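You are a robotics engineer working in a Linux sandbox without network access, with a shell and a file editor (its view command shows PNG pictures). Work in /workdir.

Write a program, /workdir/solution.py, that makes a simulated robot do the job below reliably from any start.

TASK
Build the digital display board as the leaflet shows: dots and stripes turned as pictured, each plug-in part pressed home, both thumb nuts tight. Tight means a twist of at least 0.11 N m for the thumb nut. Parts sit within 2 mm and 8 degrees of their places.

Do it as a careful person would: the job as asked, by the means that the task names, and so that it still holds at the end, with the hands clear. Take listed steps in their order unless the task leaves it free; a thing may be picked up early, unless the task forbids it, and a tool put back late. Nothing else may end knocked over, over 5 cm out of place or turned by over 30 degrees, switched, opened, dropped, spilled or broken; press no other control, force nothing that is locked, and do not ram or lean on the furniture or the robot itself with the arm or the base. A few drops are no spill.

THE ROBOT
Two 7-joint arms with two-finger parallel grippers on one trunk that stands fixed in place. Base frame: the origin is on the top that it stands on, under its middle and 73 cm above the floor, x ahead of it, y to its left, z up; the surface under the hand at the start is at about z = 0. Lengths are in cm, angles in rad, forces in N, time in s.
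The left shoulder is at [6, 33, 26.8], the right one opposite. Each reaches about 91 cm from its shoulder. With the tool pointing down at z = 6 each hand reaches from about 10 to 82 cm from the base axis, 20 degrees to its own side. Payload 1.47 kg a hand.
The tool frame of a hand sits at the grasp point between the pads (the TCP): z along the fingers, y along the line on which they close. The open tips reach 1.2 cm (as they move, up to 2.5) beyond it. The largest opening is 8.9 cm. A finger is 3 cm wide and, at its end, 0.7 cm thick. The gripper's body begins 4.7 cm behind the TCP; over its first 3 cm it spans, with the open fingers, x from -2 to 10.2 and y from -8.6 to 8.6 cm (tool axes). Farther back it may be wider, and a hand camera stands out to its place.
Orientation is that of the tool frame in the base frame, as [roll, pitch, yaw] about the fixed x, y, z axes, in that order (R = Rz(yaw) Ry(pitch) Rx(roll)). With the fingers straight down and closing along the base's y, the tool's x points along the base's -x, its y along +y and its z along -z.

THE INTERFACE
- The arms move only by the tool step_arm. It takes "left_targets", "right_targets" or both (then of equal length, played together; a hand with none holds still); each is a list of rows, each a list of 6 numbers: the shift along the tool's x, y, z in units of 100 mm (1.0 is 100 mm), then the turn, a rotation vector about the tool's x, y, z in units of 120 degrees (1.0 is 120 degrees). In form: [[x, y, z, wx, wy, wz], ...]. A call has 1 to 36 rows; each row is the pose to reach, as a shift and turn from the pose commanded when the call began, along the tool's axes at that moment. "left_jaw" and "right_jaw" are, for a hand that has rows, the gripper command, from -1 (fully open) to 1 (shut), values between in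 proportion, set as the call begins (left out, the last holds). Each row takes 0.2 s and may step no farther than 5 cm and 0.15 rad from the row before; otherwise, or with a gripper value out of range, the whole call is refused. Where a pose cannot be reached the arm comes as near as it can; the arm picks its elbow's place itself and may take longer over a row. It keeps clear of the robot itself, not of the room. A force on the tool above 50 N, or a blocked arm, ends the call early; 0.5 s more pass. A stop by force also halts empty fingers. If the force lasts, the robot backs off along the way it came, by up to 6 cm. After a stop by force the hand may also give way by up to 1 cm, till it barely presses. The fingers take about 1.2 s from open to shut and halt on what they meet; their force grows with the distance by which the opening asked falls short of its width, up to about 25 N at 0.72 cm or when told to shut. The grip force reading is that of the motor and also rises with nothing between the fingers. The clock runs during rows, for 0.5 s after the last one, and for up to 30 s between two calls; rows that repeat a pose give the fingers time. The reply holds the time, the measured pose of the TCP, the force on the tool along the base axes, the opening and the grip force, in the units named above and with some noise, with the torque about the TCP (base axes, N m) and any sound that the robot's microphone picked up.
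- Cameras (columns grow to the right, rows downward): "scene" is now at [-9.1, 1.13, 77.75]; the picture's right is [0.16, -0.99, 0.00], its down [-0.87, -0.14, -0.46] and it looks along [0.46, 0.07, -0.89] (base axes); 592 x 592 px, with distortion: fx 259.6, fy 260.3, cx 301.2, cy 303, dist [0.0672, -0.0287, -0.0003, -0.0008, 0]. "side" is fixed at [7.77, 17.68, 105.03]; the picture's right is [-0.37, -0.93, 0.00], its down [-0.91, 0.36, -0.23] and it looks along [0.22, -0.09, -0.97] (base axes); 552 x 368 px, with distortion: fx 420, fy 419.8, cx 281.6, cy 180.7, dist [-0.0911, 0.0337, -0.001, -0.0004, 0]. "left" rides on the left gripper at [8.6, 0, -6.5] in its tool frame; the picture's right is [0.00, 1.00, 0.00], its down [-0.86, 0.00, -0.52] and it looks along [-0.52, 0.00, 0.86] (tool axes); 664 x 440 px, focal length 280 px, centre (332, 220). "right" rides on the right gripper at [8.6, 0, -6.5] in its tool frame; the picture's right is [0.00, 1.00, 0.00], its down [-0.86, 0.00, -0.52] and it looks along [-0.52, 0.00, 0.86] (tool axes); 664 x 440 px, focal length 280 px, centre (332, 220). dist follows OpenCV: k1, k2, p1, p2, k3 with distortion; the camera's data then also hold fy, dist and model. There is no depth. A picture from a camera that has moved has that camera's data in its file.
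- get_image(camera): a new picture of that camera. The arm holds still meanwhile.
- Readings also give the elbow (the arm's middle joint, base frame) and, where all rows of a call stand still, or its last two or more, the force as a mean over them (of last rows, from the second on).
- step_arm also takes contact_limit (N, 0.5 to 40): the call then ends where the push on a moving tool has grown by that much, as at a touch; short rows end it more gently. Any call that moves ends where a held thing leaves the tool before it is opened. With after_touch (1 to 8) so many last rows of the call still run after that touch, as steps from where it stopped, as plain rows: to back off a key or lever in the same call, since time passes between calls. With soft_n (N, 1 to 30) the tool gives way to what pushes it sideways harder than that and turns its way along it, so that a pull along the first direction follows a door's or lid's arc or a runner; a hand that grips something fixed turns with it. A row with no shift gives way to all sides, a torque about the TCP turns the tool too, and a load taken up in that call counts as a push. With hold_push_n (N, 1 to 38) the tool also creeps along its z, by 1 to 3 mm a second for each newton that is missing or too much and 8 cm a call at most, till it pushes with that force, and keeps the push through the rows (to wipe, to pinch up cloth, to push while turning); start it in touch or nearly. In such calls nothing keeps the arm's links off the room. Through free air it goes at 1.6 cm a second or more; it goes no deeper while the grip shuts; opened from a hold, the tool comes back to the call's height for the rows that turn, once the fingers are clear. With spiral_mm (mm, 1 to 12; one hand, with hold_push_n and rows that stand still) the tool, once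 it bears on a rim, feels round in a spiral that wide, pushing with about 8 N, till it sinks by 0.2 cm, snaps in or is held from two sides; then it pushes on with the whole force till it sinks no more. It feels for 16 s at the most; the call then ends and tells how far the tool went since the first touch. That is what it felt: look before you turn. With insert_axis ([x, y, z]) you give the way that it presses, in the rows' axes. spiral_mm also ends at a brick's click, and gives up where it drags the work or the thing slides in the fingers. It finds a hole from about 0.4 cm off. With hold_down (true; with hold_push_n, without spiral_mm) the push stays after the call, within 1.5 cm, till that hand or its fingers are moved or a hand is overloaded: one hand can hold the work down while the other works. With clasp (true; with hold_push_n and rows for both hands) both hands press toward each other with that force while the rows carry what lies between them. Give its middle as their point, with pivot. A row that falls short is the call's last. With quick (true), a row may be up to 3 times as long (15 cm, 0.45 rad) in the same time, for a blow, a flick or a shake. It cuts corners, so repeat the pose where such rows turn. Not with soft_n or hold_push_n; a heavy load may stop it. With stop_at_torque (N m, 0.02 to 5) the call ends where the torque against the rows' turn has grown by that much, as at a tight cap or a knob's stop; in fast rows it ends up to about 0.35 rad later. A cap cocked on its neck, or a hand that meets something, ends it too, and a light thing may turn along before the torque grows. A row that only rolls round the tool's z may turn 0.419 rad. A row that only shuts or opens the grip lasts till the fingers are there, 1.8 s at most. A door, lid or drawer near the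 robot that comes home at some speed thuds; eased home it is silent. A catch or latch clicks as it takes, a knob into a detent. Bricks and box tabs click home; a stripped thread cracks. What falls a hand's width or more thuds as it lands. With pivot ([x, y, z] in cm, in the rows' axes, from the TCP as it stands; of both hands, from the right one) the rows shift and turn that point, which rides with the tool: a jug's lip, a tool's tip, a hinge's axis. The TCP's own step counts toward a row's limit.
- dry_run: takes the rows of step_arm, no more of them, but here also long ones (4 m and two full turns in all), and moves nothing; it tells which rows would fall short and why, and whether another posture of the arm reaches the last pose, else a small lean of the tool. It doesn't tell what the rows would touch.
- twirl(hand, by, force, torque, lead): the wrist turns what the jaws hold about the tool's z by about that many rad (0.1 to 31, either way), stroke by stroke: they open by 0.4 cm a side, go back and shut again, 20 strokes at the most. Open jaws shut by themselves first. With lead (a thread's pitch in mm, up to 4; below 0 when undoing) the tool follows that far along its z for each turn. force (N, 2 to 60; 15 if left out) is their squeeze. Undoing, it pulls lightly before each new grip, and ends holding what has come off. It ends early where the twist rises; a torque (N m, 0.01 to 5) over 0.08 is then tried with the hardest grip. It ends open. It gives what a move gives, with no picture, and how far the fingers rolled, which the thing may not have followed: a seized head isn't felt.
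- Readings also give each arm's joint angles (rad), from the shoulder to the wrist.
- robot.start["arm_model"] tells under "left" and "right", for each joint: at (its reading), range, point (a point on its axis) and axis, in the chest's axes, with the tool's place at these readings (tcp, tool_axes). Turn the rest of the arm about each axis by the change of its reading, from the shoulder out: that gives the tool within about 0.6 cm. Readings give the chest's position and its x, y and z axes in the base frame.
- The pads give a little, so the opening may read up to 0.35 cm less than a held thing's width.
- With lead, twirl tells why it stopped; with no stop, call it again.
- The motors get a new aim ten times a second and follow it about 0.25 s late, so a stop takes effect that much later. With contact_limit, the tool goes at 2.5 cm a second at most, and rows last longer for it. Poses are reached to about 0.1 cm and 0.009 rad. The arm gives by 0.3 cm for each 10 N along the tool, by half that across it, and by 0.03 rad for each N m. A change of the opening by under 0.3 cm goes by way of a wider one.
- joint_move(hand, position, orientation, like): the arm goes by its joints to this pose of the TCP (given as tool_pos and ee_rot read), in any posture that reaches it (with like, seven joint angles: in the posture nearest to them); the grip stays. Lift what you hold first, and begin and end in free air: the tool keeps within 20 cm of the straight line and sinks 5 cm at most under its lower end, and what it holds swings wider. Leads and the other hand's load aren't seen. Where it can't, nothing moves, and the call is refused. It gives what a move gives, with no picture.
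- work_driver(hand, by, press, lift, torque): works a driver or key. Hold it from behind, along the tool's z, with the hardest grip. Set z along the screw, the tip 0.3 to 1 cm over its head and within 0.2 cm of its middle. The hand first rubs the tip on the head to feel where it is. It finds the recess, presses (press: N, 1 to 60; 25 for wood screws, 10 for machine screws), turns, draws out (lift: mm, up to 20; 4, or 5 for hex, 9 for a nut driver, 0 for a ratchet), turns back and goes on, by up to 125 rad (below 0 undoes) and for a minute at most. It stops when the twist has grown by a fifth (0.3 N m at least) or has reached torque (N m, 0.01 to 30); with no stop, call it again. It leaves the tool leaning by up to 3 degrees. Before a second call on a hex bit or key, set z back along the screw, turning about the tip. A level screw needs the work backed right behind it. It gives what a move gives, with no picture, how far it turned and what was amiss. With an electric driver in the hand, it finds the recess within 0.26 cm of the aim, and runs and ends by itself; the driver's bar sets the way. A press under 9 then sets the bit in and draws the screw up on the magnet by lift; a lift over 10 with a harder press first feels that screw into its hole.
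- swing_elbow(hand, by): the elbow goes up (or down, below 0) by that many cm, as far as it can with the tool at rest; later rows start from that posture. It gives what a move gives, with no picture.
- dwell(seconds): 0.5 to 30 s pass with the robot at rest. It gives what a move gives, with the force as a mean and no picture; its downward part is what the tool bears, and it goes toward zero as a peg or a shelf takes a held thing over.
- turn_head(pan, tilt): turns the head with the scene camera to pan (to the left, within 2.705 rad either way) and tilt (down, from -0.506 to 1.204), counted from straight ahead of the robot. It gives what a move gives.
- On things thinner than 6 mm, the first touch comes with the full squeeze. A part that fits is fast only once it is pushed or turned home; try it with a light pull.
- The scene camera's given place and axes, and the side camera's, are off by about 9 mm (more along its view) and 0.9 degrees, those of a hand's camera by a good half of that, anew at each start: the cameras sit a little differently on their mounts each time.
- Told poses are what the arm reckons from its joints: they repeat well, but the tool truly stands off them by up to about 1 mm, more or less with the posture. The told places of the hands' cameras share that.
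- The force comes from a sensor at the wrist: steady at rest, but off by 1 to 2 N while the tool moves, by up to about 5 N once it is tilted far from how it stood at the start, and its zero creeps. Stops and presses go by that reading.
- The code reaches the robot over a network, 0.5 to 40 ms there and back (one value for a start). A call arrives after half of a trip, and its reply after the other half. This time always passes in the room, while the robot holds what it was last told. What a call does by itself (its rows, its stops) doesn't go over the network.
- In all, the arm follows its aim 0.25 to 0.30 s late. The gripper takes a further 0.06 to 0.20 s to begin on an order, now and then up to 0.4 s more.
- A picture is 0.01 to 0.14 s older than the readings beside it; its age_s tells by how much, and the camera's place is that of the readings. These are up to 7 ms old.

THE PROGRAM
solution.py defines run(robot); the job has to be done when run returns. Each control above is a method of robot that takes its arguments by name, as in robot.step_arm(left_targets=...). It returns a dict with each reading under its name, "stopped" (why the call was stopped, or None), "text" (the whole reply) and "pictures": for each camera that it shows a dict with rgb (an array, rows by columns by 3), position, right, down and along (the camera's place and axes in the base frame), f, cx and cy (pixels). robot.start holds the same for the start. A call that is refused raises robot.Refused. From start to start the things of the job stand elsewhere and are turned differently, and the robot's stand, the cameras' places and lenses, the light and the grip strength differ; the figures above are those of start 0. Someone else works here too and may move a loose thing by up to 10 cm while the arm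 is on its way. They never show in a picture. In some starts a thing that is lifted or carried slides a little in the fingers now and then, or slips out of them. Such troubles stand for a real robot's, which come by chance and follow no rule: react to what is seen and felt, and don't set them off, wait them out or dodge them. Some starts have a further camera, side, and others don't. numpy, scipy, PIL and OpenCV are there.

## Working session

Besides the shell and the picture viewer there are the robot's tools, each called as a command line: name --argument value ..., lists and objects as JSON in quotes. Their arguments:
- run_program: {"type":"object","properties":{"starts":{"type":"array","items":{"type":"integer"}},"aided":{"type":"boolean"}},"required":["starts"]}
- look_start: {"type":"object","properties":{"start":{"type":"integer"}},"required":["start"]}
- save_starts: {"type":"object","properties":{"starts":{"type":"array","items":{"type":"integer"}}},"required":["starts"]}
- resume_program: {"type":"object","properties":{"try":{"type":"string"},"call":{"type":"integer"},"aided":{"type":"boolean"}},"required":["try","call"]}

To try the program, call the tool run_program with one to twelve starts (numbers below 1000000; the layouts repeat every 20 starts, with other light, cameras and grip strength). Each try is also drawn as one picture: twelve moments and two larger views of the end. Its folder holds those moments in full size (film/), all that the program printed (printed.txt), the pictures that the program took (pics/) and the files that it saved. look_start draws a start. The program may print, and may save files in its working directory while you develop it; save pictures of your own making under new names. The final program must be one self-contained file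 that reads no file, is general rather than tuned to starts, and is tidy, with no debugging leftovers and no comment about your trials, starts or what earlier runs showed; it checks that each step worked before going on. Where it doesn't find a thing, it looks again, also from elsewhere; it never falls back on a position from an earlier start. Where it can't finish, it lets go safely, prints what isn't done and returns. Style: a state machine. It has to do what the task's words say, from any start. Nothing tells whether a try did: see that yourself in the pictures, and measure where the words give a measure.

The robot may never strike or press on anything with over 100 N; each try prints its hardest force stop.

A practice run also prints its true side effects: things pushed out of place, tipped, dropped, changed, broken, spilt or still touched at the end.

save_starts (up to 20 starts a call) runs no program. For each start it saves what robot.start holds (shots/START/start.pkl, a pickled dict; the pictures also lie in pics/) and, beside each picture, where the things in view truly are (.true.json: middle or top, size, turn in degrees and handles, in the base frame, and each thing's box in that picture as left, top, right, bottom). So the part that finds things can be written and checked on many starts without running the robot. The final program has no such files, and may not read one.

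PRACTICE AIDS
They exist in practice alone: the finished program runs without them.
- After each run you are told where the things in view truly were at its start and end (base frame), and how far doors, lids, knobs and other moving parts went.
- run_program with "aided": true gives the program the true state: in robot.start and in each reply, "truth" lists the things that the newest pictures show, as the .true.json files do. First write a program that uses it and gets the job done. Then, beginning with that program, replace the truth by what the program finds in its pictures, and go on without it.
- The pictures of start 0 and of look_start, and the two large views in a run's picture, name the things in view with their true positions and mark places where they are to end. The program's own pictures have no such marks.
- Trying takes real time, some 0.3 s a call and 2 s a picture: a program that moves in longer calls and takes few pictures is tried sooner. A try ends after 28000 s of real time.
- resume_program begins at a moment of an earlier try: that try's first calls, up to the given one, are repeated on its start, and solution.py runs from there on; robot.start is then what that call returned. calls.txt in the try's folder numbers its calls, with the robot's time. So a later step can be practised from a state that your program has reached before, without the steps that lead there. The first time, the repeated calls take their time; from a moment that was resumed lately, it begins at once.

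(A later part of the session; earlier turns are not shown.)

```bash
cd /workdir; cat src/j_grasp.py src/k_hand.py
```

```text
# ----------------------------------------------------------------------------
# Choosing how to hold a part
# ----------------------------------------------------------------------------

WIDE_GAP, TIGHT_GAP = 0.45, 0.22
REGRASP, FAIR_COST, MOST_COST = 3.0, 7.5, 12.0
BARE = Relief([])


def finger_points(width, gap):
    """Points over the room that the fingers take up while they shut on a width from a gap on each side."""
    back = np.array([0.2, 0.55, 0.9, 1.3, 1.8, 2.4, 3.0])
    plate = [(x, 0) for x in np.linspace(-1.4, 1.4, 11)] + [(x, z) for x in (-1.58, 1.58) for z in back]
    rib = [(x, z) for x in (-0.8, 0, 0.8) for z in (1.1, 1.9, 2.8)]
    link = [(x, z) for x in (-2, 0, 2) for z in (4.0, 5.2)]
    layers = [(plate, y) for y in np.linspace(0.04, gap + 0.62, 4)] + [(rib, gap + 1), (rib, gap + 1.32), (link, 0.3), (link, gap + 1.6)]
    return np.float32([(x, side * (width / 2 + y), fingertip(width) - z) for outline, y in layers for x, z in outline for side in (-1, 1)])


def way_out(T):
    """The step, upward and away from a column, by which open fingers at T slide off what is between them."""
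    up, away = (way - (way @ T[:3, 1]) * T[:3, 1] for way in (Z, outward(T)))
    return unit(up) + away


def awkwardness(R):
    """What it costs to work with the tool's axes so (... x 3 x 3); infinite if the hand would lie on the table."""
    lean, tilt = np.degrees(np.arctan2(R[..., 2, 0], -R[..., 2, 2])), np.degrees(np.arcsin(np.abs(R[..., 2, 1]).clip(0, 1)))
    cost = np.where(lean > 0, lean / 62, lean / 36) ** 2 + (tilt / 22) ** 2
    return np.where((lean > -39) & (lean < 72) & (tilt < 46), cost, np.inf)


def trespass(room, R, places, opening):
    """What it costs, at each of the places, that the hand nears the room, or its fingers the capsule that the robot guards round a column."""
    gaps = room.distance(places[:, None] + HAND_BALLS[:, :3] @ R.T) - HAND_BALLS[:, 3]
    x, y, z = (places[:, None, None] + (finger_ends(opening, (0.9, 0.37, 0.9)) @ R.T)[:, None] - POSTS[1:]).T
    spare = np.linalg.norm([np.maximum(np.abs(x) - 1.9, 0), y, np.maximum(5.8 - z, 0)], axis=0).min((0, 1)) - 7.95
    return np.where((gaps.min(1) > HAND_MARGIN) & (spare > -0.05), 8 * np.maximum(0, 0.3 - spare), np.inf)


def crowding(R, places, width, gap, relief, room=None):
    """What it costs that the hand comes near things, with the tool's axes R and the TCP at each of the places."""
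    places = np.float32(places)
    cost = np.full(len(places), np.inf)
    balls = HAND_BALLS[:-HAND_TIPS]
    middle = pose(places.mean(0), R)
    room_gap = hand_gap(room, middle) if room else np.inf
    if room_gap < -1.5:
        return cost
    fingers = finger_points(width, gap) @ np.float32(R.T)
    lowest = fingers[np.argsort(fingers[:, 2])[:100:6]]
    if np.linalg.norm(way_out(middle)[:2]) > 0.1:
        fingers = np.vstack([fingers] + [fingers[::3] + np.float32(lift * way_out(middle)) for lift in (0.6, 1.5)])
    toll = trespass(room, R, places, width + 2 * gap) if room_gap < 5 else np.zeros(len(places))
    left = np.flatnonzero((places[:, 2] + lowest[0, 2] > 0) & np.isfinite(toll))
    for points in (lowest, fingers):
        points = places[left, None] + points
        cells = relief.cells(points)
        tops = relief.over(cells, 0.1)
        clear = (points[..., 2] - tops).min(1)
        free_of = (points[..., 2] - tops - 0.07 * (tops > 0)).min(1) > 0
        left, points, cells, clear = (values[free_of] for values in (left, points, cells, clear))
    near = sum(weight * ((points[..., 2] - relief.over(cells, margin)).min(1) < 0) for margin, weight in ((0.2, 1.0), (0.3, 0.6), (0.5, 0.3)))
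    body = relief.under_balls(places[left, None] + balls[:, :3] @ R.T, balls[:, 3]).min(1)
    cost[left] = np.where(body > 0.25, near + 4 * np.maximum(0, 0.2 - clear) + 0.8 * np.maximum(0, 1.3 - body), np.inf)
    return cost + toll


class Grip:
    """One way of turning the hand to a part, with all the places for the pads on it that hold it."""

    def __init__(self, kind, closing, approach, width, face, area):
        self.width = width
        self.axes = np.array([np.cross(closing, approach), closing, approach]).T
        aside, deep = np.stack(np.meshgrid(np.arange(-2.2, 2.21, 0.2), np.arange(-1.5, 2.3, 0.1))).reshape(2, -1, 1)
        inside, behind = 1.48 - np.abs(face @ self.axes[:, 0] - aside), deep - 0.12 - face @ approach
        covered = (inside > 0) & (behind > 0) & (inside + behind > 0.15)
        held = area * covered.mean(1)
        keep = (held > min(0.1, 0.4 * area)) & (behind.min(1) < 0.7)
        covered, aside, deep, held = covered[keep] / covered[keep].sum(1, keepdims=True), aside[keep], deep[keep], held[keep]
        self.places = kind.middle + aside * self.axes[:, 0] + (deep - fingertip(width)) * approach
        self.patches = covered @ face
        self.spans = np.sqrt(np.maximum(covered @ np.sum(face ** 2, 1) - np.sum(self.patches ** 2, 1), 0)) + 0.12
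        self.costs = 4 * np.exp(-held / min(0.45, 0.6 * area)) + 0.5 * np.exp(-held / 1.5) + 0.25 * np.abs(aside[:, 0])

    def tool(self, i):
        return pose(self.places[i], self.axes)

    def leverage(self, T):
        """What it costs that a push from above, with the part at T, turns it in the fingers."""
        return (np.linalg.norm(self.patches @ T[:2, :3].T, axis=1) / self.spans) ** 2


def grips_for(kind, roll):
    """All the ways to turn the hand to a part; those across a round one start from `roll` degrees."""
    def spots(half):
        n = max(3, min(round(half / 0.04), 24))
        return (np.arange(n) + 0.5) * 2 * half / n - half

    grips = []
    for turn in range(0, 360 // kind.spins, 15 if kind.round else 90):
        R = rot(Z, turn + roll)
        width, breadth = np.abs(R[:2, :2].T) @ kind.size[:2] if not kind.round else (kind.size[0], 0.35)
        face = np.array([a * R[:, 1] + z * Z for a in ([0] if kind.round else spots(breadth / 2)) for z in spots(kind.half[2])])
        if width < FULL_OPENING - 2:
            grips += [(R[:, 0], rot(R[:, 0], lean) @ -Z, width, face, breadth * kind.size[2]) for lean in np.arange(0, 360, 7.5)]
    if kind.name == "cell":
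        face = np.array([(x, y, 0) for x in spots(1) for y in spots(1) if x * x + y * y < 1])
        grips.append((Z, -Y, kind.size[2], face, np.pi))
    grips += [(-closing, *rest) for closing, *rest in grips if kind.spins == 2]
    if kind.name == "pane":
        return [grip for grip in grips if grip[1][2] < -0.999]
    return grips


def released(poses, cost=0.0):
    """Where a part may be let go so as to end at the poses, and what each of these costs."""
    drops = (0.03, 0.3, 0.6)
    return np.array([shifted(T, drop * Z) for drop in drops for T in poses]), cost + np.repeat([0, 0.9, 1.45], len(poses))


@dataclass
class Move:
    """An arm takes a part from one pose to another with the tool at `hold` in the part's frame."""

    cost: float
    arm: Arm
    hold: np.ndarray
    width: float
    gap: float
    start: np.ndarray
    goal: np.ndarray
    seats: bool = False
    twists: bool = False


class Planner:
    """Finds the next move for a loose part."""

    def __init__(self, rig, table, part, relief=None):
        self.rig, self.table, self.kind = rig, table, part.kind
        self.relief = relief or table.relief(without=[part])
        self.pose, self.roll = part.pose, 0.0
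        if self.kind.round and abs(part.pose[2, 2]) < 0.97:
            self.roll = wrap(heading(part.pose[2, :2]) - 90, 15)
            if not self.kind.pins:
                self.pose, self.roll = part.pose @ self.kind.turned(rot(Z, self.roll)), 0.0
        self.starts = np.array([self.pose @ T for T in self.kind.same])
        self.ways = grips_for(self.kind, self.roll)
        self.axes = np.array([[np.cross(closing, approach), closing, approach] for closing, approach, *_ in self.ways]).transpose(0, 2, 1)
        self._grips, self._reaches = {}, {}

    def grip(self, i):
        if i not in self._grips:
            self._grips[i] = Grip(self.kind, *self.ways[i])
        return self._grips[i]

    def reach_cost(self, arm, T):
        key = arm, *np.round(T[:3, 3]), *np.round(T[:3, :3], 1).ravel()
        if key not in self._reaches:
            self._reaches[key] = arm.reach_cost(T)
        return self._reaches[key]

    def _end(self, grip, poses, costs, relief, gaps, among):
        """For one end of a move: (pose, gap) of each way to stand there, and the costs of these for each place of the pads."""
        ends = [(k, gap) for k in np.flatnonzero(costs < costs.min() + 1.5) for gap in gaps]
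        rows = np.full((len(ends), len(among)), np.inf)
        for row, (k, gap) in zip(rows, ends):
            row[among] = costs[k] + (gap < gaps[0]) + crowding(poses[k][:3, :3] @ grip.axes, apply(poses[k], grip.places[among]), grip.width,
                                                               gap, relief, None if relief is BARE else self.rig.room)
        return [(poses[k], gap) for k, gap in ends], rows

    def best_move(self, starts, goals, extras=0.0, arms=(None,), limit=MOST_COST, reliefs=(None, None), pushed=False):
        """The cheapest move from one of the starts to one of the goals, or None. Without arms, reach is left out."""
        picks, puts = (awkwardness(np.array(poses)[None, :, :3, :3] @ self.axes[:, None]) for poses in (starts, goals))
        puts = puts + extras
        bounds = picks.min(1) + puts.min(1)
        best = None
        for i in np.argsort(bounds):
            if bounds[i] + 0.8 > limit:
                break
            grip = self.grip(i)
            among = grip.costs + bounds[i] < limit
            if not among.any():
                continue
            first, first_costs = self._end(grip, starts, picks[i], reliefs[0] or self.relief, (WIDE_GAP, TIGHT_GAP), among)
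            first_costs += grip.costs
            among = first_costs.min(0) + puts[i].min() < limit
            if not among.any():
                continue
            last, last_costs = self._end(grip, goals, puts[i], reliefs[1] or self.relief, (TIGHT_GAP,), among)
            last_costs += [grip.leverage(T) * (1 if pushed else 0.1) for T, _ in last]
            for arm in arms:
                move = self._reached(arm, grip, (first, last), (first_costs.copy(), last_costs.copy()), reliefs, limit)
                if move:
                    best, limit = move, move.cost - (0.5 if arm else 0.2)
        return best

    def _reached(self, arm, grip, ends, costs, reliefs, limit):
        """The cheapest move with this grip that the arm can make. Reach is worked out only where it may matter."""
        checked = set(), set()
        while True:
            total = costs[0].min(0) + costs[1].min(0) + (0.4 if arm and arm is not self.rig.busy else 0)
            j = total.argmin()
            if total[j] >= limit:
                return None
            rows = [cost[:, j].argmin() for cost in costs]
            pending = [side for side in (0, 1) if arm and reliefs[side] is not BARE and rows[side] not in checked[side]]
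            if not pending:
                (start, gap), (goal, _) = ends[0][rows[0]], ends[1][rows[1]]
                return Move(total[j], arm, grip.tool(j), grip.width, gap, start, goal)
            side = pending[0]
            T = ends[side][rows[side]][0]
            alike = [k for k, (other, _) in enumerate(ends[side]) if np.array_equal(other, T)]
            checked[side].update(alike)
            costs[side][alike] += 0.35 * max(0, self.reach_cost(arm, T @ grip.tool(j)) - 0.8)

    def seat_goals(self, seat):
        """The poses at which the part may be let go at its seat, and what each costs."""
        T = self.table.board @ seat.place
        lifts = [0] + [seat.drop] * bool(seat.drop)
        return [shifted(T, lift * Z) @ same for lift in lifts for same in self.kind.same], np.repeat(2.0 * (np.array(lifts) > 0), len(self.kind.same))

    def to_seat(self, seat, arms, limit=MOST_COST):
        move = self.best_move(self.starts, *self.seat_goals(seat), arms, limit, pushed=True)
        return move and replace(move, seats=True)

    def rests(self):
        """The firm ways to lie at the origin of a table: for each the poses that are alike, and what its wobble costs."""
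        rolls = self.kind.round and self.kind.pins
        for rest, firmness in zip(self.kind.rests, self.kind.firmness):
            if firmness > 0.2:
                turns = range(0, 360 // self.kind.spins, 15) if rolls and abs(rest[2, 2]) < 0.1 else [0]
                for turn in turns:
                    yield [rest @ self.kind.turned(rot(Z, turn - self.roll)) @ T for T in self.kind.same], 0.3 / firmness

    def prospects(self, seat, arms):
        """For each firm rest on a bare table: the cost of all the moves from there to the seat, and the first of them."""
        rests = list(self.rests())
        moves = [self.best_move(poses, *self.seat_goals(seat), arms, reliefs=(BARE, None), pushed=True) for poses, _ in rests]
        costs = [move.cost + wobble if move else np.inf for move, (_, wobble) in zip(moves, rests)]
        for _ in range(2 * (len(rests) < 20 and any(moves))):
            goals, extras = (np.concatenate(values) for values in zip(*[released(poses, cost) for (poses, _), cost in zip(rests, costs)]))
            for i, (poses, wobble) in enumerate(rests):
                move = self.best_move(poses, goals, extras, limit=min(costs[i] - REGRASP - wobble - 0.1, 3 * MOST_COST), reliefs=(BARE, BARE))
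                if move:
                    moves[i], costs[i] = move, move.cost + REGRASP + wobble
        return [(poses, cost, move) for (poses, _), cost, move in zip(rests, costs, moves) if move]

    def free_spots(self, count=6):
        """Bare places on the table with room for a hand, the roomiest and nearest first."""
        board = self.table.board[:3, 3]
        spots = PLAN[::3, ::3].reshape(-1, 3)
        spots = spots[(spots[:, 0] > 13) & (spots[:, 0] < board[0] + 12) & (np.abs(spots[:, 1] - board[1]) < 42)]
        room = sum(self.relief.at(spots, margin) == 0 for margin in (3, 4, 5, 7)) * (self.relief.at(spots, 3) == 0)
        worth = room + np.minimum(self.rig.room.distance(spots + 2 * Z), 16) / 3
        worth -= (np.linalg.norm(spots - self.pose[:3, 3], axis=1) + np.abs(spots[:, 1] - board[1])) / 20
        worth[room == 0] = -np.inf
        chosen = []
        while len(chosen) < count and np.isfinite(worth.max()):
            chosen.append(spots[worth.argmax()])
            worth[np.linalg.norm(spots - chosen[-1], axis=1) < 9] = -np.inf
        return chosen

    def strain(self, T, width, arms, gap=WIDE_GAP):
        """What it costs the best of the arms to have its tool at T."""
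        cost = awkwardness(T[:3, :3])
        cost += crowding(T[:3, :3], [T[:3, 3]], width, gap, self.relief, self.rig.room)[0] if np.isfinite(cost) else 0
        return cost + 0.35 * min(arm.reach_cost(T) for arm in arms) if np.isfinite(cost) else np.inf

    def _placed(self, move, following):
        """A move with its goal put on the best bare spot, or None. It costs more if the following move can't start there."""
        flipped = replace(move, hold=move.hold @ pose(R=rot(Z, 180)))
        moves = [move] + [flipped] * bool(self.strain(move.start @ flipped.hold, move.width, [move.arm], move.gap) < 3)
        fallback, next_arms = None, [following.arm] if following and following.arm else self.rig.arms.values()
        for spot in self.free_spots():
            options = []
            for T in (pose(spot, rot(Z, turn)) for turn in range(0, 360, 30)):
                costs = [self.strain(T @ move.goal @ move.hold, move.width, [move.arm], TIGHT_GAP) for move in moves]
                if np.isfinite(min(costs)):
                    then = self.strain(T @ following.start @ following.hold, following.width, next_arms) if following else 0
                    options.append((then, min(costs), replace(moves[np.argmin(costs)], goal=T @ move.goal)))
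            if options:
                then, _, best = min(options, key=lambda option: min(option[0], 99) + option[1])
                if np.isfinite(then):
                    return best
                if not fallback and np.linalg.norm((best.goal - best.start)[:2, 3]) > 9:
                    fallback = replace(best, cost=best.cost + REGRASP)
        return fallback

    def to_table(self, prospects, arms, limit=np.inf):
        """The best move to a bare spot, with the cost of the moves that follow it."""
        best = None
        for poses, later, following in sorted(prospects, key=lambda prospect: prospect[1]):
            move = self.best_move(self.starts, *released(poses), arms, min(MOST_COST, limit - REGRASP - later), (None, BARE))
            move = move and self._placed(replace(move, cost=move.cost + REGRASP + later), following)
            if move and move.cost < limit:
                best, limit = move, move.cost - 0.5
        return best

    def next_move(self, seat, arms, fair=FAIR_COST):
        """The move to the seat, or else one that turns or shifts the part first; None if there is neither."""
        direct = self.to_seat(seat, arms)
        if direct and direct.cost < fair:
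            return direct
        return self.to_table(self.prospects(seat, arms), arms, direct.cost + 2 if direct else np.inf) or direct

    def aside(self, arms):
        """A move that takes the part out of the way."""
        return self.to_table([(poses, wobble, None) for poses, wobble in self.rests()], arms)

    def drag(self, arms):
        """A move in which shut fingertips bear on the part and draw it toward the open, or None."""
        skin, corners = (apply(self.pose, points) for points in (self.kind.shape.skin(0.3)[0], self.kind.body.corners))
        crest = corners[corners[:, 2] > corners[:, 2].max() - 0.05].mean(0)
        options = []
        for way in (rot(Z, turn) @ X for turn in range(0, 360, 15)):
            rolls = self.kind.round and abs(self.pose[2, 2]) < 0.3 and abs(self.pose[:3, 2] @ way) < 0.95
            shift = (1 if rolls else 3) * way
            if all((self.relief.at(skin + t * shift, -0.1) < skin[:, 2] + 0.15).all() for t in (0.3, 0.6, 1)):
                hemmed = sum(np.mean(self.relief.at(skin + shift, margin) > corners[:, 2].min() + 0.2) for margin in (0.5, 1, 2, 3))
                hemmed -= min(self.rig.room.distance(crest + shift), 16) / 4
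                for side, ahead in product(range(0, 360, 15), (0, 0.3)):
                    T = pose(crest + ahead * way + fingertip(0) * Z, downward(side))
                    cost = crowding(T[:3, :3], T[:3, 3] + [0 * shift, shift], 0, 0, self.relief, self.rig.room).sum()
                    options.append((cost + 4 * hemmed + 2 * ahead, T, shift))
        for cost, T, shift in sorted(options, key=lambda option: option[0])[:40]:
            arm = min(arms, key=lambda arm: arm.reach_cost(T, shifted(T, shift)))
            if np.isfinite(cost + arm.reach_cost(T, shifted(T, shift))):
                return Move(cost, arm, inv(self.pose) @ T, 0, 0, self.pose, shifted(self.pose, shift))
        return None

    def carry_on(self, move, seat):
        """The move with a new goal that suits the way the part now sits in the hand, or None.

        The goal is the seat; without one, a bare spot or the place that the part came from.
        """
        if seat:
            choices = [self.seat_goals(seat)]
        else:
            rests = [(T, wobble) for poses, wobble in self.rests() for T in poses] + [(T, 9) for T in self.kind.rests]
            rest = min(rests, key=lambda rest: rest[1] + awkwardness((rest[0] @ move.hold)[:3, :3]))[0]
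            choices = [([pose(spot, rot(Z, turn)) @ rest for turn in range(0, 360, 45)], np.zeros(8)) for spot in self.free_spots()]
            choices.insert(0 if self.kind.name in HOMES else len(choices), ([move.start], [0]))
        for goals, extras in choices:
            costs = [extra + self.strain(shifted(T @ move.hold, 0.15 * Z), move.width, [move.arm], TIGHT_GAP) for T, extra in zip(goals, extras)]
            if np.isfinite(min(costs)):
                return replace(move, goal=goals[np.argmin(costs)], seats=bool(seat))
        return None

# ----------------------------------------------------------------------------
# What a hand does with a part
# ----------------------------------------------------------------------------

HOVER, GIVE = 2.2, 0.035  # how far above a part the hand checks its aim; how far the arm gives for each newton
FIRST_PUSH, PRYING_FORCE, HEAVIEST_PART = 9.0, 15.0, 0.85


def viewpoints(arm, point, side, height, lean, slant, width):
    """Two tool poses whose camera sees a point from about that height, `slant` degrees off the vertical."""
    T = looking(point, (height - point[2]) / np.cos(np.radians(slant)), side, lean, CAMERA_TILT - lean - slant)
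    T = shifted(T, max(0, -arm.headroom(T, width)) * Z)
    return [shifted(T, way * 4.5 * T[:3, 1]) for way in (1, -1)]


def look_at(arm, point, side=None, close=True, facing=()):
    """Two views of what lies round a point; if that can be done, slanted ones of faces with the headings `facing`, or else from `side`."""
    styles = [(12.5, 0, 14), (14, 12, 0), (17, 25, -20)] if close else [(21, 22, 3), (21, 30, -25)]
    width = FULL_OPENING if close else 0
    trials = [(style, range(0, 360, 30)) for style in styles]
    if side is not None:
        trials.insert(0, (styles[0], [side]))
    if facing:
        trials.insert(0, ((12, -8, 38), [face + off for face in facing for off in range(-40, 41, 20)]))
    for style, sides in trials:
        pairs = [viewpoints(arm, point, side, *style, width) for side in sides]
        try:
            way = arm.travel_to_any([sorted(pair, key=lambda T: np.linalg.norm(T[:3, 3] - arm.aim[:3, 3])) for pair in pairs], width)
        except NoWay:
            continue
        first = arm.look()
        arm.travel(way[1])
        return [first, arm.look()]
    raise NoWay(f"the {arm.name} camera can't get a view of {point.round(0)}")


def sink(arm, start, depth, force):
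    """Go straight down from a pose, slowly where things may meet, till the depth or the force is reached."""
    steps, step = [0.0], 0.08 if force > 6 else 0.06
    while steps[-1] < depth:
        steps.append(min(depth, steps[-1] + (0.25 if 0.9 < steps[-1] < depth - 1 else step)))
    arm.follow([shifted(start, -down * Z) for down in steps[1:]], contact_limit=force, rest=1)


def feel_for_hole(arm, force):
    """With the part on a rim, let the hand feel round in a spiral and push on where it sinks."""
    if not arm.stay(2, hold_push_n=force, spiral_mm=4, insert_axis=(-arm.aim[2, :3]).tolist()):
        arm.glide(shifted(arm.aim, 1.2 * Z), rest=2)
        arm.aim = arm.pose


def lift_off(arm, height, unloaded):
    """Lift the held part a little. If something heavier hangs on to it, go back down and tell False."""
    low = arm.aim
    arm.glide(shifted(low, height * Z), step=0.3, rest=4)
    note("load", round(unloaded - arm.force[2], 2))
    if unloaded - arm.force[2] < HEAVIEST_PART:
        return True
    sink(arm, arm.aim, height, 4)
    return False


def pry(arm, foot, height, unloaded):
    """Rock a stuck part about its foot, so that a fingertip levers its pins out. Tells whether it then lifts off."""
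    low = arm.aim
    for axis in low[:3, :2].T:
        for T in nudged(low, foot, [np.r_[0, 0, 0, np.radians(degrees) * axis] for degrees in (25, -25)]):
            if np.isfinite(awkwardness(T[:3, :3]) + arm.strain(arm.joints, through([low, T]))[0]):
                arm.follow(through([low, T], 0.3, 0.06), rest=2, contact_limit=PRYING_FORCE)
                arm.follow(through([arm.aim, low], 0.3, 0.06), rest=2)
        if lift_off(arm, height, unloaded):
            return True
    return False


def let_go(arm, gap=TIGHT_GAP, rise=2.5):
    """Ease off, open the fingers a little and draw them back."""
    if np.linalg.norm(arm.pose[:3, 3] - arm.aim[:3, 3]) > 0.1:
        arm.follow([arm.pose])
    arm.held = None
    arm.stay(2, width=arm.opening + 2 * gap)
    arm.glide(shifted(arm.aim, 1.2 * way_out(arm.aim)), shifted(arm.aim, rise * way_out(arm.aim)), step=0.7, rest=1)


def empty_hand(arm, spots):
    """Set down whatever is between the fingers or has lodged above them, at one of the spots if the arm gets there. Tells where."""
    arm.held, arm.held_width = arm.held if arm.opening > 0.12 else None, arm.opening
    with suppress(NoWay):
        arm.travel_to_any([[pose(spot + height * Z, downward(side)) for height in (11, 3)] for spot in spots for side in range(0, 360, 90)])
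    sink(arm, arm.aim, arm.headroom(arm.pose) + TALLEST + (1 if arm.held else -0.3), 2)
    let_go(arm, max(1.2, 2 - arm.opening / 2))
    return arm.pose[:3, 3]


def show_foot(arm, hold, with_sides):
    """Hold a part out with its foot toward the other hand. Gives two views of it from end on, then those of its sides."""
    toward, viewer = np.copysign(90, arm.chain.shoulder[1]), arm.other
    arm.travel_to_any([[pose([x, 0, 19], rot(X, -toward) @ rot(Z, spin)) @ hold] for x in (30, 36) for spin in range(0, 360, 45)])
    foot = (arm.pose @ inv(hold))[:3, 3]

    def eye(distance, aside, above, roll):
        T = looking(foot, distance, toward + aside, 99 - above, 22)
        return nudged(T, foot, np.r_[0, 0, 0, np.radians(roll) * unit(foot - apply(T, CAMERA_PLACE))])[0]

    for near in (7, 9, 11):
        ways = [[eye(distance, aside, 13, roll) for distance, aside in ((near + 5, 0), (near, -5), (near, 5))] for roll in (0, 45, -45)]
        with suppress(NoWay):
            way = viewer.travel_to_any(ways, FULL_OPENING)
            break
    else:
        raise NoWay("the other hand can't get a view of the pins")
    views = []
    for T in way[1:]:
        viewer.travel(T)
        views.append(viewer.look())
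    for aside, above in ((30, 18), (0, 40), (-30, 18)) * with_sides:
        with suppress(NoWay):
            viewer.travel_to_any([[eye(near + 1.5, aside, above, roll)] for roll in (0, 45, -45)])
            views.append(viewer.look())
    viewer.travel(way[0])
    return views


def pin_tips(view, kind, T):
    """From end on the pins are bright spots on a plain foot: by how many degrees and how far they are off the pose T, and how plain they are."""
    step, turns = 0.02, np.arange(-90, 90, 3)
    grid = step * np.stack(np.meshgrid(*[np.arange(-70, 71)] * 2, [0]), -1)[:, :, 0]

    def plane(z):
        pixels = view.project(apply(T, grid + z * Z)).astype(np.float32)
        return cv2.GaussianBlur(cv2.remap(np.log(view.rgb.astype(np.float32) + 15), pixels, None, cv2.INTER_CUBIC), (0, 0), 1.5)

    def brush(radius):
        return cv2.getStructuringElement(cv2.MORPH_ELLIPSE, (2 * round(radius / step) + 1,) * 2)

    def tips(turn):
        return [rot(Z, turn) @ (pin.corners.mean(0) * [1, 1, 0]) for pin in kind.pins]

    spots = cv2.morphologyEx(plane(0).mean(2), cv2.MORPH_TOPHAT, np.ones((11, 11), np.uint8))
    spots = np.maximum(cv2.GaussianBlur(spots, (0, 0), 1.2) - cv2.GaussianBlur(spots, (0, 0), 4), 0)
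    foot, inside = cv2.morphologyEx(plane(PIN), cv2.MORPH_OPEN, brush(0.12)), brush(kind.half[0] - 0.12)
    mean, square = (cv2.filter2D(foot ** power, -1, inside / inside.sum()) for power in (1, 2))
    mottle = cv2.erode(np.sqrt(np.maximum(square - mean ** 2, 0).sum(2)), brush(0.06))
    fits = np.array([np.prod([cv2.warpAffine(spots, np.c_[np.eye(2), -tip[:2] / step], spots.shape) for tip in tips(turn)], 0) for turn in turns])
    fits = fits ** (1 / len(kind.pins)) * np.exp(-mottle / 0.2 - np.sum(grid ** 2, 2))
    k, i, j = np.unravel_index(fits.argmax(), fits.shape)
    weights = [spots ** 3 * np.exp(-np.sum((grid - grid[i, j] - tip) ** 2, 2) / 0.01) + 1e-12 for tip in tips(turns[k])]
    first, *_, last = (np.tensordot(weight, grid, 2) / weight.sum() for weight in weights)
    return heading(last - first), grid[i, j], fits[k, i, j]


def stripe_shows(views, kind, T, arm):
    """How much speaks for a capacitor's stripe being on the side where the pose T has it."""
    line = np.array([[-kind.half[0], y, z] for y in (-0.06, 0.06) for z in np.linspace(PIN + 0.15, PIN + 0.8 * kind.size[2], 8)])
    line, base = apply(T, line), apply(T, [[0, y, PIN] for y in (-0.3, -0.2, 0.2, 0.3)])
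    fingers, total = Shape(finger_solids(arm.opening)), 0.0
    for view in views:
        pale = np.log(view.smooth.min(2).ravel() + 15.0)
        paler = pale[view.offsets(view.project(line))] - np.median(pale[view.offsets(view.project(base))])
        facing = np.maximum(0, unit(view.eye[:3, 3] - line) @ -T[:3, 0] - 0.2)
        hidden = fingers.hides(apply(inv(arm.pose), line), apply(inv(arm.pose), view.eye[:3, 3]), 0.08)
        total += np.sum(facing * ~hidden * np.clip(paler - 0.5, -0.5, 0.5))
    return total


def turn_in_hand(views, kind, T, arm):
    """By how many degrees a round part that the arm holds is turned from the pose T; None if its pins don't show."""
    turns, shifts, plain = zip(*[pin_tips(view, kind, T) for view in views[:2]])
    note("pins", np.round(turns, 1), np.round(shifts, 2).tolist(), np.round(plain, 2))
    apart = wrap(turns[1] - turns[0], 180)
    if max(plain) < 0.09 or (abs(apart) > 10 and max(plain) < 1.5 * min(plain)):
        return None
    turn = turns[np.argmax(plain)] if abs(apart) > 10 else turns[0] + apart / 2
    if kind.striped:
        here, opposite = (stripe_shows(views, kind, T @ pose(shifts[np.argmax(plain)], rot(Z, turn + side)), arm) for side in (0, 180))
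        note("stripe", round(here, 1), round(opposite, 1))
        turn += 180 * (opposite > here + 0.5)
    return turn
```

```bash
cd /workdir; cat src/i_parts.py
```

```text
# ----------------------------------------------------------------------------
# Finding the parts
# ----------------------------------------------------------------------------

PANE = KINDS["pane"]
SMALL_KINDS = [kind for kind in KINDS.values() if kind is not PANE]
POSSIBLE, BELIEVABLE, SURE = 0.4, 0.7, 1.2


@dataclass(eq=False)
class Part:
    """A part as the pictures show it: `score` tells of its colours, `match` of those per pixel, `share` of its edges."""

    kind: Kind
    pose: np.ndarray
    leaning: bool = False
    score: float = 0.0
    match: float = 0.0
    share: float = 0.0
    inspected: bool = False

    middle = property(lambda self: apply(self.pose, self.kind.middle))
    thing = property(lambda self: (self.kind.shape, self.pose))
    top = property(lambda self: apply(self.pose, self.kind.shape.corners)[:, 2].max())
    belief = property(lambda self: self.match * self.share * self.trust)

    @property
    def trust(self):
        """The cell mirrors the table, so its colours count only as far as its edges bear them out."""
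        return np.clip(10 * (self.share - 0.3), 0.05, 2) if self.kind.name == "cell" else 1

    @property
    def merit(self):
        return self.score * (0.5 + self.share) * min(self.trust, 1) * (0.9 if self.leaning else 1.05 if self.pose[2, 2] > 0.99 else 1)

    def telling_sides(self):
        """For a part on its side, the headings of the faces that tell which way round it lies."""
        if abs(self.pose[2, 2]) > 0.7 or self.kind.flips or (self.kind.spins > 1 and not self.kind.round):
            return []
        return [heading(self.pose[:3, 2]) + 180 * end for end in range(1 + self.kind.round)]

    def flip(self):
        self.pose = self.pose @ self.kind.turned(rot(X, 180))

    def overlaps(self, other):
        points = apply(inv(other.pose) @ self.pose, self.kind.body.skin(0.3)[0])
        return np.mean(other.kind.body.distance(points) < -0.08) > 0.1 or np.linalg.norm(self.middle - other.middle) < 0.4


def misfit(part, place):
    """How far a part's middle is from where it would be at a place, and by how many degrees it is turned from it."""
    kind = part.kind
    turn = min(np.linalg.norm(rotvec((inv(place @ T) @ part.pose)[:3, :3])) for T in kind.same)
    if kind.name == "buzzer" or kind.spins > 2:
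        turn = min(turn, np.radians(min(angle_between((place @ T)[:3, 2], part.pose[:3, 2]) for T in kind.same)))
    return part.middle - apply(place, kind.middle), np.degrees(turn)


class Relief:
    """The height of the things on the table, on a fine grid."""

    STEP, UNIT, CORNER, SIZE = 0.1, 0.025, np.array([-8.0, -68.0]), np.array([800, 1300])

    def __init__(self, things, under=None):
        self.heights = np.zeros(self.SIZE, np.uint8) if under is None else under.heights.copy()
        self.widened = {0: self.heights}
        for shape, T in things:
            for solid in shape.solids:
                if not solid.flat:
                    self._add(apply(T, solid.corners), solid.normals @ T[:3, :3].T, solid.offsets, T[:3, 3])

    def _add(self, corners, normals, offsets, origin):
        cells = (corners[:, :2] - self.CORNER) / self.STEP
        low, high = np.maximum(np.floor(cells.min(0)), 0).astype(int), np.minimum(np.ceil(cells.max(0)) + 1, self.SIZE).astype(int)
        if (high <= low).any():
            return
        mask = np.zeros(high - low, np.uint8)
        cv2.fillConvexPoly(mask, cv2.convexHull(np.round((cells - low)[:, ::-1] * 8).astype(np.int32)), 1, shift=3)
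        places = (np.argwhere(mask) + low) * self.STEP + self.CORNER
        up = normals[:, 2] > 0.2
        tops = (((offsets + normals @ origin)[up] - places @ normals[up, :2].T) / normals[up, 2]).min(1)
        window = self.heights[low[0]:high[0], low[1]:high[1]]
        window[mask > 0] = np.maximum(window[mask > 0], np.round(np.minimum(tops, corners[:, 2].max()) / self.UNIT).clip(0, 255))

    def cells(self, points):
        i, j = (np.clip((points[..., k] - self.CORNER[k]) / self.STEP + 0.5, 0, self.SIZE[k] - 1).astype(np.int32) for k in (0, 1))
        return i * np.int32(self.SIZE[1]) + j

    def over(self, cells, margin):
        """The greatest height within the margin round each cell; the least for a margin below 0."""
        n = round(margin / self.STEP)
        if n not in self.widened:
            brush = cv2.getStructuringElement(cv2.MORPH_ELLIPSE if abs(n) < 7 else cv2.MORPH_RECT, (2 * abs(n) + 1,) * 2)
            self.widened[n] = (cv2.dilate if n > 0 else cv2.erode)(self.heights, brush)
        return self.widened[n].ravel()[cells] * np.float32(self.UNIT)

    def at(self, points, margin=0.0):
        return self.over(self.cells(points), margin)

    def under_balls(self, centres, radii):
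        """How far each of the spheres (... x k x 3) is above the things."""
        cells = self.cells(centres)
        return np.stack([centres[..., k, 2] - np.maximum(self.over(cells[..., k], np.ceil(1.2 * r) / 2) + r, self.over(cells[..., k], np.ceil(r)) + 0.7 * r)
                         for k, r in enumerate(radii)], -1)


def best_views(views, point, radius, count):
    """The views that show the most of what lies round the point."""
    ring = point + np.c_[circle(0, 0, radius, 8), np.zeros(8)]
    worth = np.array([view.sees(ring).mean() ** 2 / np.sum((view.eye[:3, 3] - point) ** 2) for view in views])
    return [views[i] for i in np.argsort(-worth)[:count] if worth[i] >= 0.15 * worth.max()]


def around(things, point, radius):
    return [(shape, T) for shape, T in things if shape.distance(apply(inv(T), point)) < radius]


def lying_poses(kind, rest, point):
    """Poses of a part in one of its rests, round about a point of the surface that bears it."""
    upright = abs(rest[2, 2]) > 0.99
    turns = np.arange(0, 360 if not upright or kind.spins == 1 else 180, 20 if kind.body.radius < 1.6 else 15)
    steps = np.linspace(-0.5, 0.5, 3 if kind.body.radius < 1.3 else 5) * kind.body.radius
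    if kind.round and upright:
        turns, steps = range(0, 360 // kind.spins, 90), np.linspace(-0.75, 0.75, 7)
    poses = np.repeat([pose(point, rot(Z, turn)) @ rest for turn in turns], len(steps) ** 2, 0)
    poses[:, :2, 3] += np.tile([(x, y) for x in steps for y in steps], (len(turns), 1))
    return poses


def lookalikes(kind, T, leaning):
    """The poses in which the part's body fills the same room as at T; unless it leans, only those that rest as T does."""
    turns = range(0, 360 // kind.spins, 15 if kind.round else 180)
    spins = pose(), pose(R=rot(Z, 180))
    flips = [np.eye(3), rot(np.cross(T[2, :3], Z) + 1e-6 * X, 180) @ rot(Z, 180) if kind.round else rot(X, 180)][:2 - kind.flips]
    poses = np.array([T @ kind.turned(flip @ rot(Z, turn)) for turn in turns for flip in flips])
    if leaning:
        return poses
    rolls = kind.round and abs(T[2, 2]) < 0.1
    return poses[[rolls or any(other[2, :3] @ (T @ spin)[2, :3] > 0.98 for spin in spins) for other in poses]]


def play_of(kind, T, leaning, shift, turn):
    """How a part may move from T: a round one that lies on its side may also roll."""
    if leaning:
        return free(shift, turn)
    rolls = kind.round and kind.pins and abs(T[2, 2]) < 0.1
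    return np.vstack([level(shift, turn), np.r_[0, 0, 0, turn * T[:3, 2]]])[:3 + bool(rolls)]


def dot_shows(views, kind, T):
    """How plainly a part's dot shows near where the pose T has it, from 0 to about 5."""
    views = [view for view in views if unit(view.eye[:3, 3] - T[:3, 3]) @ T[:3, 2] > 0.3]
    if not kind.dotted or not views:
        return 0.0
    body, spot = kind.solids[0], kind.solids[-1]
    points = spot.corners.mean(0) + 0.05 * np.stack(np.meshgrid(*[np.arange(-6, 7)] * 2, [0]), -1)[:, :, 0]
    face, paint = (COSTS[look_of(PAINTS.index(solid.paints[-2]), 0.5)] for solid in (body, spot))
    colours = [view.colours.ravel()[view.offsets(view.project(apply(T, points)))] for view in views]
    gains = [(face[bins] - paint[bins]) * (kind.body.distance(points - 0.1 * Z) < 0) for bins in colours]
    return max(0.0, *[cv2.blur(gain, (4, 4)).max() for gain in gains])


def turned_round(views, kind, T):
    """Whether the views show the part's dot at the other end than the pose T has it."""
    return dot_shows(views, kind, T @ kind.turned(rot(Z, 180))) > dot_shows(views, kind, T) + 1


def hole_side(views, part):
    """Above 0 if a cap's hole shows at the end where its pose has it, below 0 if at the other."""
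    core = np.vstack([circle(0, 0, radius, 12) for radius in (0.05, 0.11, 0.17)])
    total = 0.0
    for view in views:
        facing = unit(view.eye[:3, 3] - part.middle) @ part.pose[:3, 2]
        shade, end = np.log(view.smooth[..., 0].ravel() + 15.0), part.kind.size[2] * (facing > 0)
        inner, rim = (shade[view.offsets(view.project(apply(part.pose, np.c_[points, np.full(len(points), end)])))] for points in (core, circle(0, 0, 0.42, 12)))
        total -= facing ** 3 * np.clip(np.median(rim) - np.quantile(inner, 0.2) - 0.3, -0.3, 0.3)
    return total


def weighed(views, kind, T, leaning, share):
    (score,), (area,) = likeness(views, kind.shape, T, min(0.07 * max(1, kind.body.radius / 3), 0.2), shaded=True)
    return Part(kind, T, leaning, score, score / (area + 1), share)


def fitted(views, kind, T, leaning, others):
    """The part that fits the pictures best near the pose T, either resting as in T or leaning on something."""
    play = play_of(kind, T, leaning, 0.2, 0.25 / max(kind.body.radius, 2))
    step = 0.2 * max(1, kind.body.radius / 4)
    T = climb(lambda poses: likeness(views, kind.body, poses, step)[0], T, apply(T, kind.middle), play, 7 if leaning else 4, 64 if leaning else 40)
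    T = snug(views, kind.body, T, play / 2, (3, 2.5), others)[0]
    poses = lookalikes(kind, T, leaning)
    parts = []
    for T in poses[np.argsort(-likeness(views, kind.shape, poses, step / 2.5, shaded=True)[0])[:1 if kind.round else 2]]:
        T, share = snug(views, kind.body, T, play_of(kind, T, leaning, 0.1, 0.1), (2, 1.5), others)
        parts.append(weighed(views, kind, T, leaning, share))
    return max(parts, key=lambda part: part.merit * (1 + 0.1 * dot_shows(views, kind, part.pose)))


def tumbled(views, part):
    """The best of many poses that are turned any way round about a part's middle."""
    moves = np.c_[RANDOM.normal(0, 0.15, (900, 3)), Rotation.random(900, RANDOM).as_rotvec()]
    poses = nudged(part.pose, part.middle, moves)
    return poses[likeness(views, part.kind.body, poses, 0.25)[0].argmax()]


def recognise(views, kinds, point, relief, others):
    """The parts that may explain the pictures round a point."""
    floors = {float(relief.at(point, margin)) for margin in (-0.8, 0, 0.8)}
    starts = []
    for kind in kinds:
        for rest in kind.rests:
            for floor in floors:
                poses = lying_poses(kind, rest, np.r_[point[:2], floor])
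                scores = likeness(views[:3], kind.body, poses, 0.3 if kind.body.radius < 1.5 else 0.42)[0]
                starts.append((scores.max(), kind, poses[scores.argmax()]))
    starts = sorted(starts, key=lambda start: -start[0])[:5]
    starts = [(kind, T) for score, kind, T in starts if score > 0.6 * starts[0][0]]
    parts = [fitted(views, kind, T, False, others) for kind, T in starts]
    best = max(parts, key=lambda part: part.merit, default=None)
    if best and (around(others, best.middle, best.kind.body.radius + 0.7) or best.share < 0.55 < best.belief):
        parts += [fitted(views, kind, T, True, others) for kind, T in starts[:2]]
        best = max(parts, key=lambda part: part.merit)
        if 0.25 < best.belief < 1.5:
            parts.append(fitted(views, best.kind, tumbled(views, best), True, others))
    return parts


def pane_fits(views, T, others):
    """Fits of the pane round about the pose T: flat on the table, and leaning on something."""
    flat = pose(T[:3, 3] * [1, 1, 0], rot(Z, heading(T[:3, 0])))
    raised, play = shifted(flat, 2 * Z), np.vstack([np.diag([0.5, 0.5, 1, 0.06, 0.06, 0.04]), np.r_[0, 0, 0, 0.3 * flat[:3, 0]]])
    raised = climb(lambda poses: likeness(views, PANE.body, poses, 0.5)[0], raised, raised[:3, 3], play, 12, 160)
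    return [fitted(views, PANE, flat, False, others), fitted(views, PANE, raised, True, others)]


def plan_round(centre, length, width):
    return centre * [1, 1, 0] + np.stack(np.meshgrid(np.arange(-length, length, 0.25), np.arange(-width, width, 0.25), [0.0], indexing="ij"), -1)[:, :, 0]


class Table:
    """What is known of the things on the table."""

    def __init__(self, board):
        self.fixtures = {BOARD: board}
        self.loose, self.seated = [], {}
        self.blanks = []  # where a closer look found nothing

    board = property(lambda self: self.fixtures[BOARD])
    parts = property(lambda self: self.loose + [Part(seat.kind, self.board @ place) for seat, place in self.seated.items()])

    def things(self, without=()):
        parts = sorted((part for part in self.parts if part not in without), key=lambda part: part.middle[2])
        return list(self.fixtures.items()) + [part.thing for part in parts]

    def relief(self, without=()):
        return Relief([thing for thing in self.things(without) if thing[0] is not LEAFLET])

    def find_fixtures(self, views):
        for shape, model, headings in ((LEAFLET, LEAFLET, range(-40, 41, 4)), (FOAM, FOAM, range(0, 360, 5)), (RACK, FULL_RACK, range(0, 360, 5))):
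            if shape in self.fixtures and self.adjust_fixture(shape, best_views(views, self.fixtures[shape][:3, 3], 6, 4)) > 0.25:
                continue
            self.fixtures.pop(shape, None)
            for view in views:
                view.expect(self.things())
            T, share = seek(views, model, headings)
            if share > 0.25:
                self.fixtures[shape] = T
        self.fixtures = dict(sorted(self.fixtures.items(), key=lambda item: item[0] is not LEAFLET))

    def adjust_fixture(self, shape, views):
        """Fit a fixture to new pictures, since each arm and posture has its own small error."""
        T = self.fixtures[shape]
        others = [part.thing for part in self.parts if shape.distance(apply(inv(T), part.middle)) < 2]
        T, share = snug(views, shape, lined_up(views, shape, T, 0.45, others), level(0.08, 0.005), (2, 1.5), others)
        if share > 0.3:
            self.fixtures[shape] = T
        return share

    def follow_fixture(self, shape, views):
        """Find a fixture that has been moved."""
        T = self.fixtures.pop(shape)
        for view in views:
            view.expect(list(self.fixtures.items()))
        found, share = seek(views, shape)
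        self.fixtures[shape] = found if share > 0.4 else T
        note("follow", share)
        return share > 0.4

    def map(self, views):
        """Find all the things anew."""
        self.loose = []
        if self.adjust_fixture(BOARD, best_views(views, self.board[:3, 3], 6, 4)) < 0.3:
            self.follow_fixture(BOARD, views)
        self.find_fixtures(views)
        self.find_missing(views, plan_round(self.board[:3, 3], 30, 48))

    def find_missing(self, views, places):
        self.find_at_home(views)
        if not self.count(PANE):
            self.find_pane(views)
        self.find_parts(views, places)
        if self.missing():
            self.find_parts(views, places, keen=True)

    def doubtful(self):
        """The parts not yet seen from close by that may be taken for what they are not."""
        def spare(kind):
            return self.count(kind) > sum(seat.kind is kind for seat in SEATS)

        return sorted((part for part in self.loose if not part.inspected and (part.belief < SURE or spare(part.kind))), key=lambda part: part.belief)

    def unseated(self):
        """The small kinds of which parts may still lie about."""
        return [kind for kind in SMALL_KINDS if any(seat.kind is kind and seat not in self.seated for seat in SEATS)]

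    def count(self, kind):
        return sum(part.kind is kind and part.belief > SURE for part in self.loose) + sum(seat.kind is kind for seat in self.seated)

    def missing(self):
        return [kind for kind in SMALL_KINDS if self.count(kind) < sum(seat.kind is kind for seat in SEATS)]

    def _admit(self, part, keen=False):
        """Take a part into the map. If such a part is missing a fair likeness will do, and with `keen` a poor one."""
        if part.kind in self.missing() or part.kind is PANE:
            credible = part.belief > BELIEVABLE or (keen and (part.belief > POSSIBLE or (part.share > 0.5 and part.match > 0.25)))
        else:
            rivals = [other.belief for other in self.loose if other.kind is part.kind]
            credible = part.belief > SURE and (keen or part.belief > min([2 * SURE] + rivals))
        if not credible or part.share < 0.22 or any(part.overlaps(other) for other in self.parts):
            return False
        self.loose.append(part)
        return True

    def _likeliest(self, parts, upward=Z):
        """The best of the parts that may explain the same pixels. A nut is taken to have its top toward `upward`."""
        missing = self.missing()
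        best = max(parts, key=lambda part: part.merit * (1 if part.kind in missing else 0.65))
        if best.kind.name == "nut" and best.pose[:3, 2] @ upward < 0:
            best.flip()
        return best

    def _expect(self, views, height=0.0):
        """Tell the views of the known things: seated parts below the height count as ground, and all other parts are overlooked."""
        parts = sorted(self.parts, key=lambda part: part.top)
        below = [part for part in parts if part.top < height and part not in self.loose]
        for view in views:
            view.expect([*self.fixtures.items(), *(part.thing for part in below)])
            for part in parts:
                if part not in below:
                    view.overlook(part.kind.shape.solids, part.pose)

    def home_of(self, kind):
        return self.fixtures[RACK] @ HOMES[kind.name]

    def _fits_at_home(self, views, kind):
        T, rack, leaning = self.home_of(kind), [(RACK, self.fixtures[RACK])], kind is not PANE
        return [fitted(views, kind, T, leaning, rack), self._sighting(views, kind, T, level(0.15, 0.03), rack, leaning)]

    def find_at_home(self, views):
        """Look for parts where the rack keeps them."""
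        for kind in map(KINDS.get, HOMES):
            if RACK in self.fixtures and not self.count(kind):
                near = best_views(views, self.home_of(kind)[:3, 3], kind.body.radius / 2, 4)
                self._expect(near)
                self._admit(self._likeliest(self._fits_at_home(near, kind)), keen=kind is not PANE)

    def find_pane(self, views):
        """Look for the pane away from the rack."""
        self._expect(views, np.inf)
        T = seek(views, PANE.body, range(0, 180, 5))[0]
        self._admit(self._likeliest(pane_fits(best_views(views, T[:3, 3], 5, 4), T, around(self.things(), T[:3, 3], 10))))

    def find_parts(self, views, places, keen=False):
        """Add the parts that the views show at the places (n x m x 3), wherever the known things leave pixels unexplained."""
        self._expect(views, np.inf if keen else 0)
        ground = self.relief(without=self.loose)
        points = places + (ground.at(places)[..., None] + 0.65) * Z
        lookups = []
        for view in views:
            at = view.offsets(view.project(points))
            weight = ~view.blocked.ravel()[at] * (20 / np.linalg.norm(points - view.eye[:3, 3], axis=2)) ** 4
            lookups.append((view, at, weight.astype(np.float32)))
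        untried = (STAND.distance(points) > 0.6) & (points[..., 0] > 1)
        seen = sum(weight for *_, weight in lookups) + 0.1
        for _ in range(4 + places.size // 4000):
            kinds = [kind for kind in self.unseated() if kind in self.missing() or not (keen or kind.name == "cell")]
            if not kinds:
                break
            paints = {PAINTS.index(paint) for kind in kinds for solid in kind.solids for paint in solid.paints}
            costs = COSTS[[look_of(paint, upward) for paint in paints for upward in (0, 1)]].min(0)
            odd = sum(weight * np.clip(view.ground.ravel()[at] - costs[view.bins.ravel()[at]], -2, 4) for view, at, weight in lookups)
            odd = cv2.GaussianBlur(odd / seen, (0, 0), 1.3) * untried
            if odd.max() < (0.5 if keen else 1.2):
                break
            point = points.reshape(-1, 3)[odd.argmax()]
            untried &= np.linalg.norm(points - point, axis=2) > 0.8
            found = recognise(best_views(views, point, 1.0, 4), kinds, point, ground, around(self.things(), point, 4))
            part = found and self._likeliest(found)
            if part and (part.belief > SURE or all(np.linalg.norm(part.middle - blank) > 1.2 for blank in self.blanks)) and self._admit(part, keen):
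                for view in views:
                    view.overlook(part.kind.shape.solids, part.pose)

    def review(self, views, part, afresh=False):
        """Fit a known part to new pictures; `afresh` also weighs its other rests. Gives None and forgets it if it's gone."""
        self.loose.remove(part)
        self._expect(views, part.middle[2])
        others = around(self.things(), part.middle, 2 + part.kind.body.radius)
        found = [fitted(views, part.kind, part.pose, part.leaning, others)]
        if part.kind is PANE and (part.leaning or found[0].belief < SURE):
            found += pane_fits(views, part.pose, others)
        elif part.kind is not PANE and (afresh or found[0].belief < SURE):
            ground = self.relief(without=self.loose)
            if RACK in self.fixtures and part.kind.name in HOMES and np.linalg.norm(self.home_of(part.kind)[:3, 3] - part.middle) < 3:
                found += self._fits_at_home(views, part.kind)
            found += recognise(views, [part.kind] if found[0].belief > 1.5 else self.unseated(), part.middle, ground, others)
            if self._likeliest(found).belief < SURE:
                found += recognise(views, self.missing(), part.middle, ground, others)
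        best = self._likeliest(found, part.pose[:3, 2] if part.kind.name == "nut" else Z)
        best.inspected = afresh
        if best.kind.name.endswith(" cap") and hole_side(views, best) < 0:
            best.flip()
        if best.kind.name == "buzzer" and min(best.pose[2, 2], part.pose[2, 2]) > 0.97:  # its pins are hidden
            best.pose = best.pose @ pose(R=rot(Z, heading(part.pose[:3, 0]) - heading(best.pose[:3, 0])))
        note("review", part.kind.name, "->", best.kind.name, best.middle.round(2), f"up {best.pose[2, 2]:.2f} yaw {heading(best.pose[:3, 0]):.0f} m {best.match:.1f} s {best.share:.2f} l {best.leaning:d}",
             "moved", (best.middle - part.middle).round(2))
        if self._admit(best, keen=True):
            return best
        self.blanks += [part.middle] * afresh
        return None

    def _sighting(self, views, kind, T, play, others, leaning=False):
        T, share = snug(views, kind.body, T, play, (4, 3, 2, 1.5), others)
        return weighed(views, kind, T, leaning, share)

    def track(self, part, T, view, earlier):
        """Where a part is that was last seen at T, from a new view and earlier ones; None if it has moved."""
        self.loose.remove(part)
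        self._expect([view], part.middle[2])
        others = around(self.things(), part.middle, 2 + part.kind.body.radius)
        self.loose.append(part)
        seen = self._sighting([view], part.kind, T, level(0.12, 0.02), others)
        note("track", (seen.pose - T)[:3, 3].round(2), f"m {seen.match:.1f} s {seen.share:.2f}")
        if seen.match < 0.3 or seen.share < 0.3 or turned_round([view], part.kind, seen.pose):
            return None
        if earlier:
            return snug([view, *earlier], part.kind.body, seen.pose, np.vstack([level(0.05, 0.02), 0.03 * np.eye(6)[2]]), (2, 1.5), others)[0]
        return seen.pose

    def stripe(self, views, kind, T):
        """The capacitor that stands at about the pose T, turned as the views of its stripe show it."""
        self._expect(views)
        others, play = around(self.things(), T[:3, 3], 3), np.diag([0.06, 0.06, 0.02, 0.015, 0.015, 0.1])
        return max((self._sighting(views, kind, T @ pose(R=rot(Z, turn)), play, others) for turn in [*range(-36, 37, 9), 180]), key=lambda part: part.score)

    def shows(self, views, kind, T):
        """Whether the views show a part of that kind at the pose T."""
        self._expect(views, apply(T, kind.middle)[2])
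        seen = self._sighting(views, kind, T, level(0.06, 0.02), around(self.things(), T[:3, 3], 2 + kind.body.radius))
        note("shows", (seen.pose - T)[:3, 3].round(2), f"m {seen.match:.1f} s {seen.share:.2f}")
        return seen.match > -0.3 and seen.share > 0.45 and np.linalg.norm((seen.pose - T)[:3, 3]) < 0.18
```

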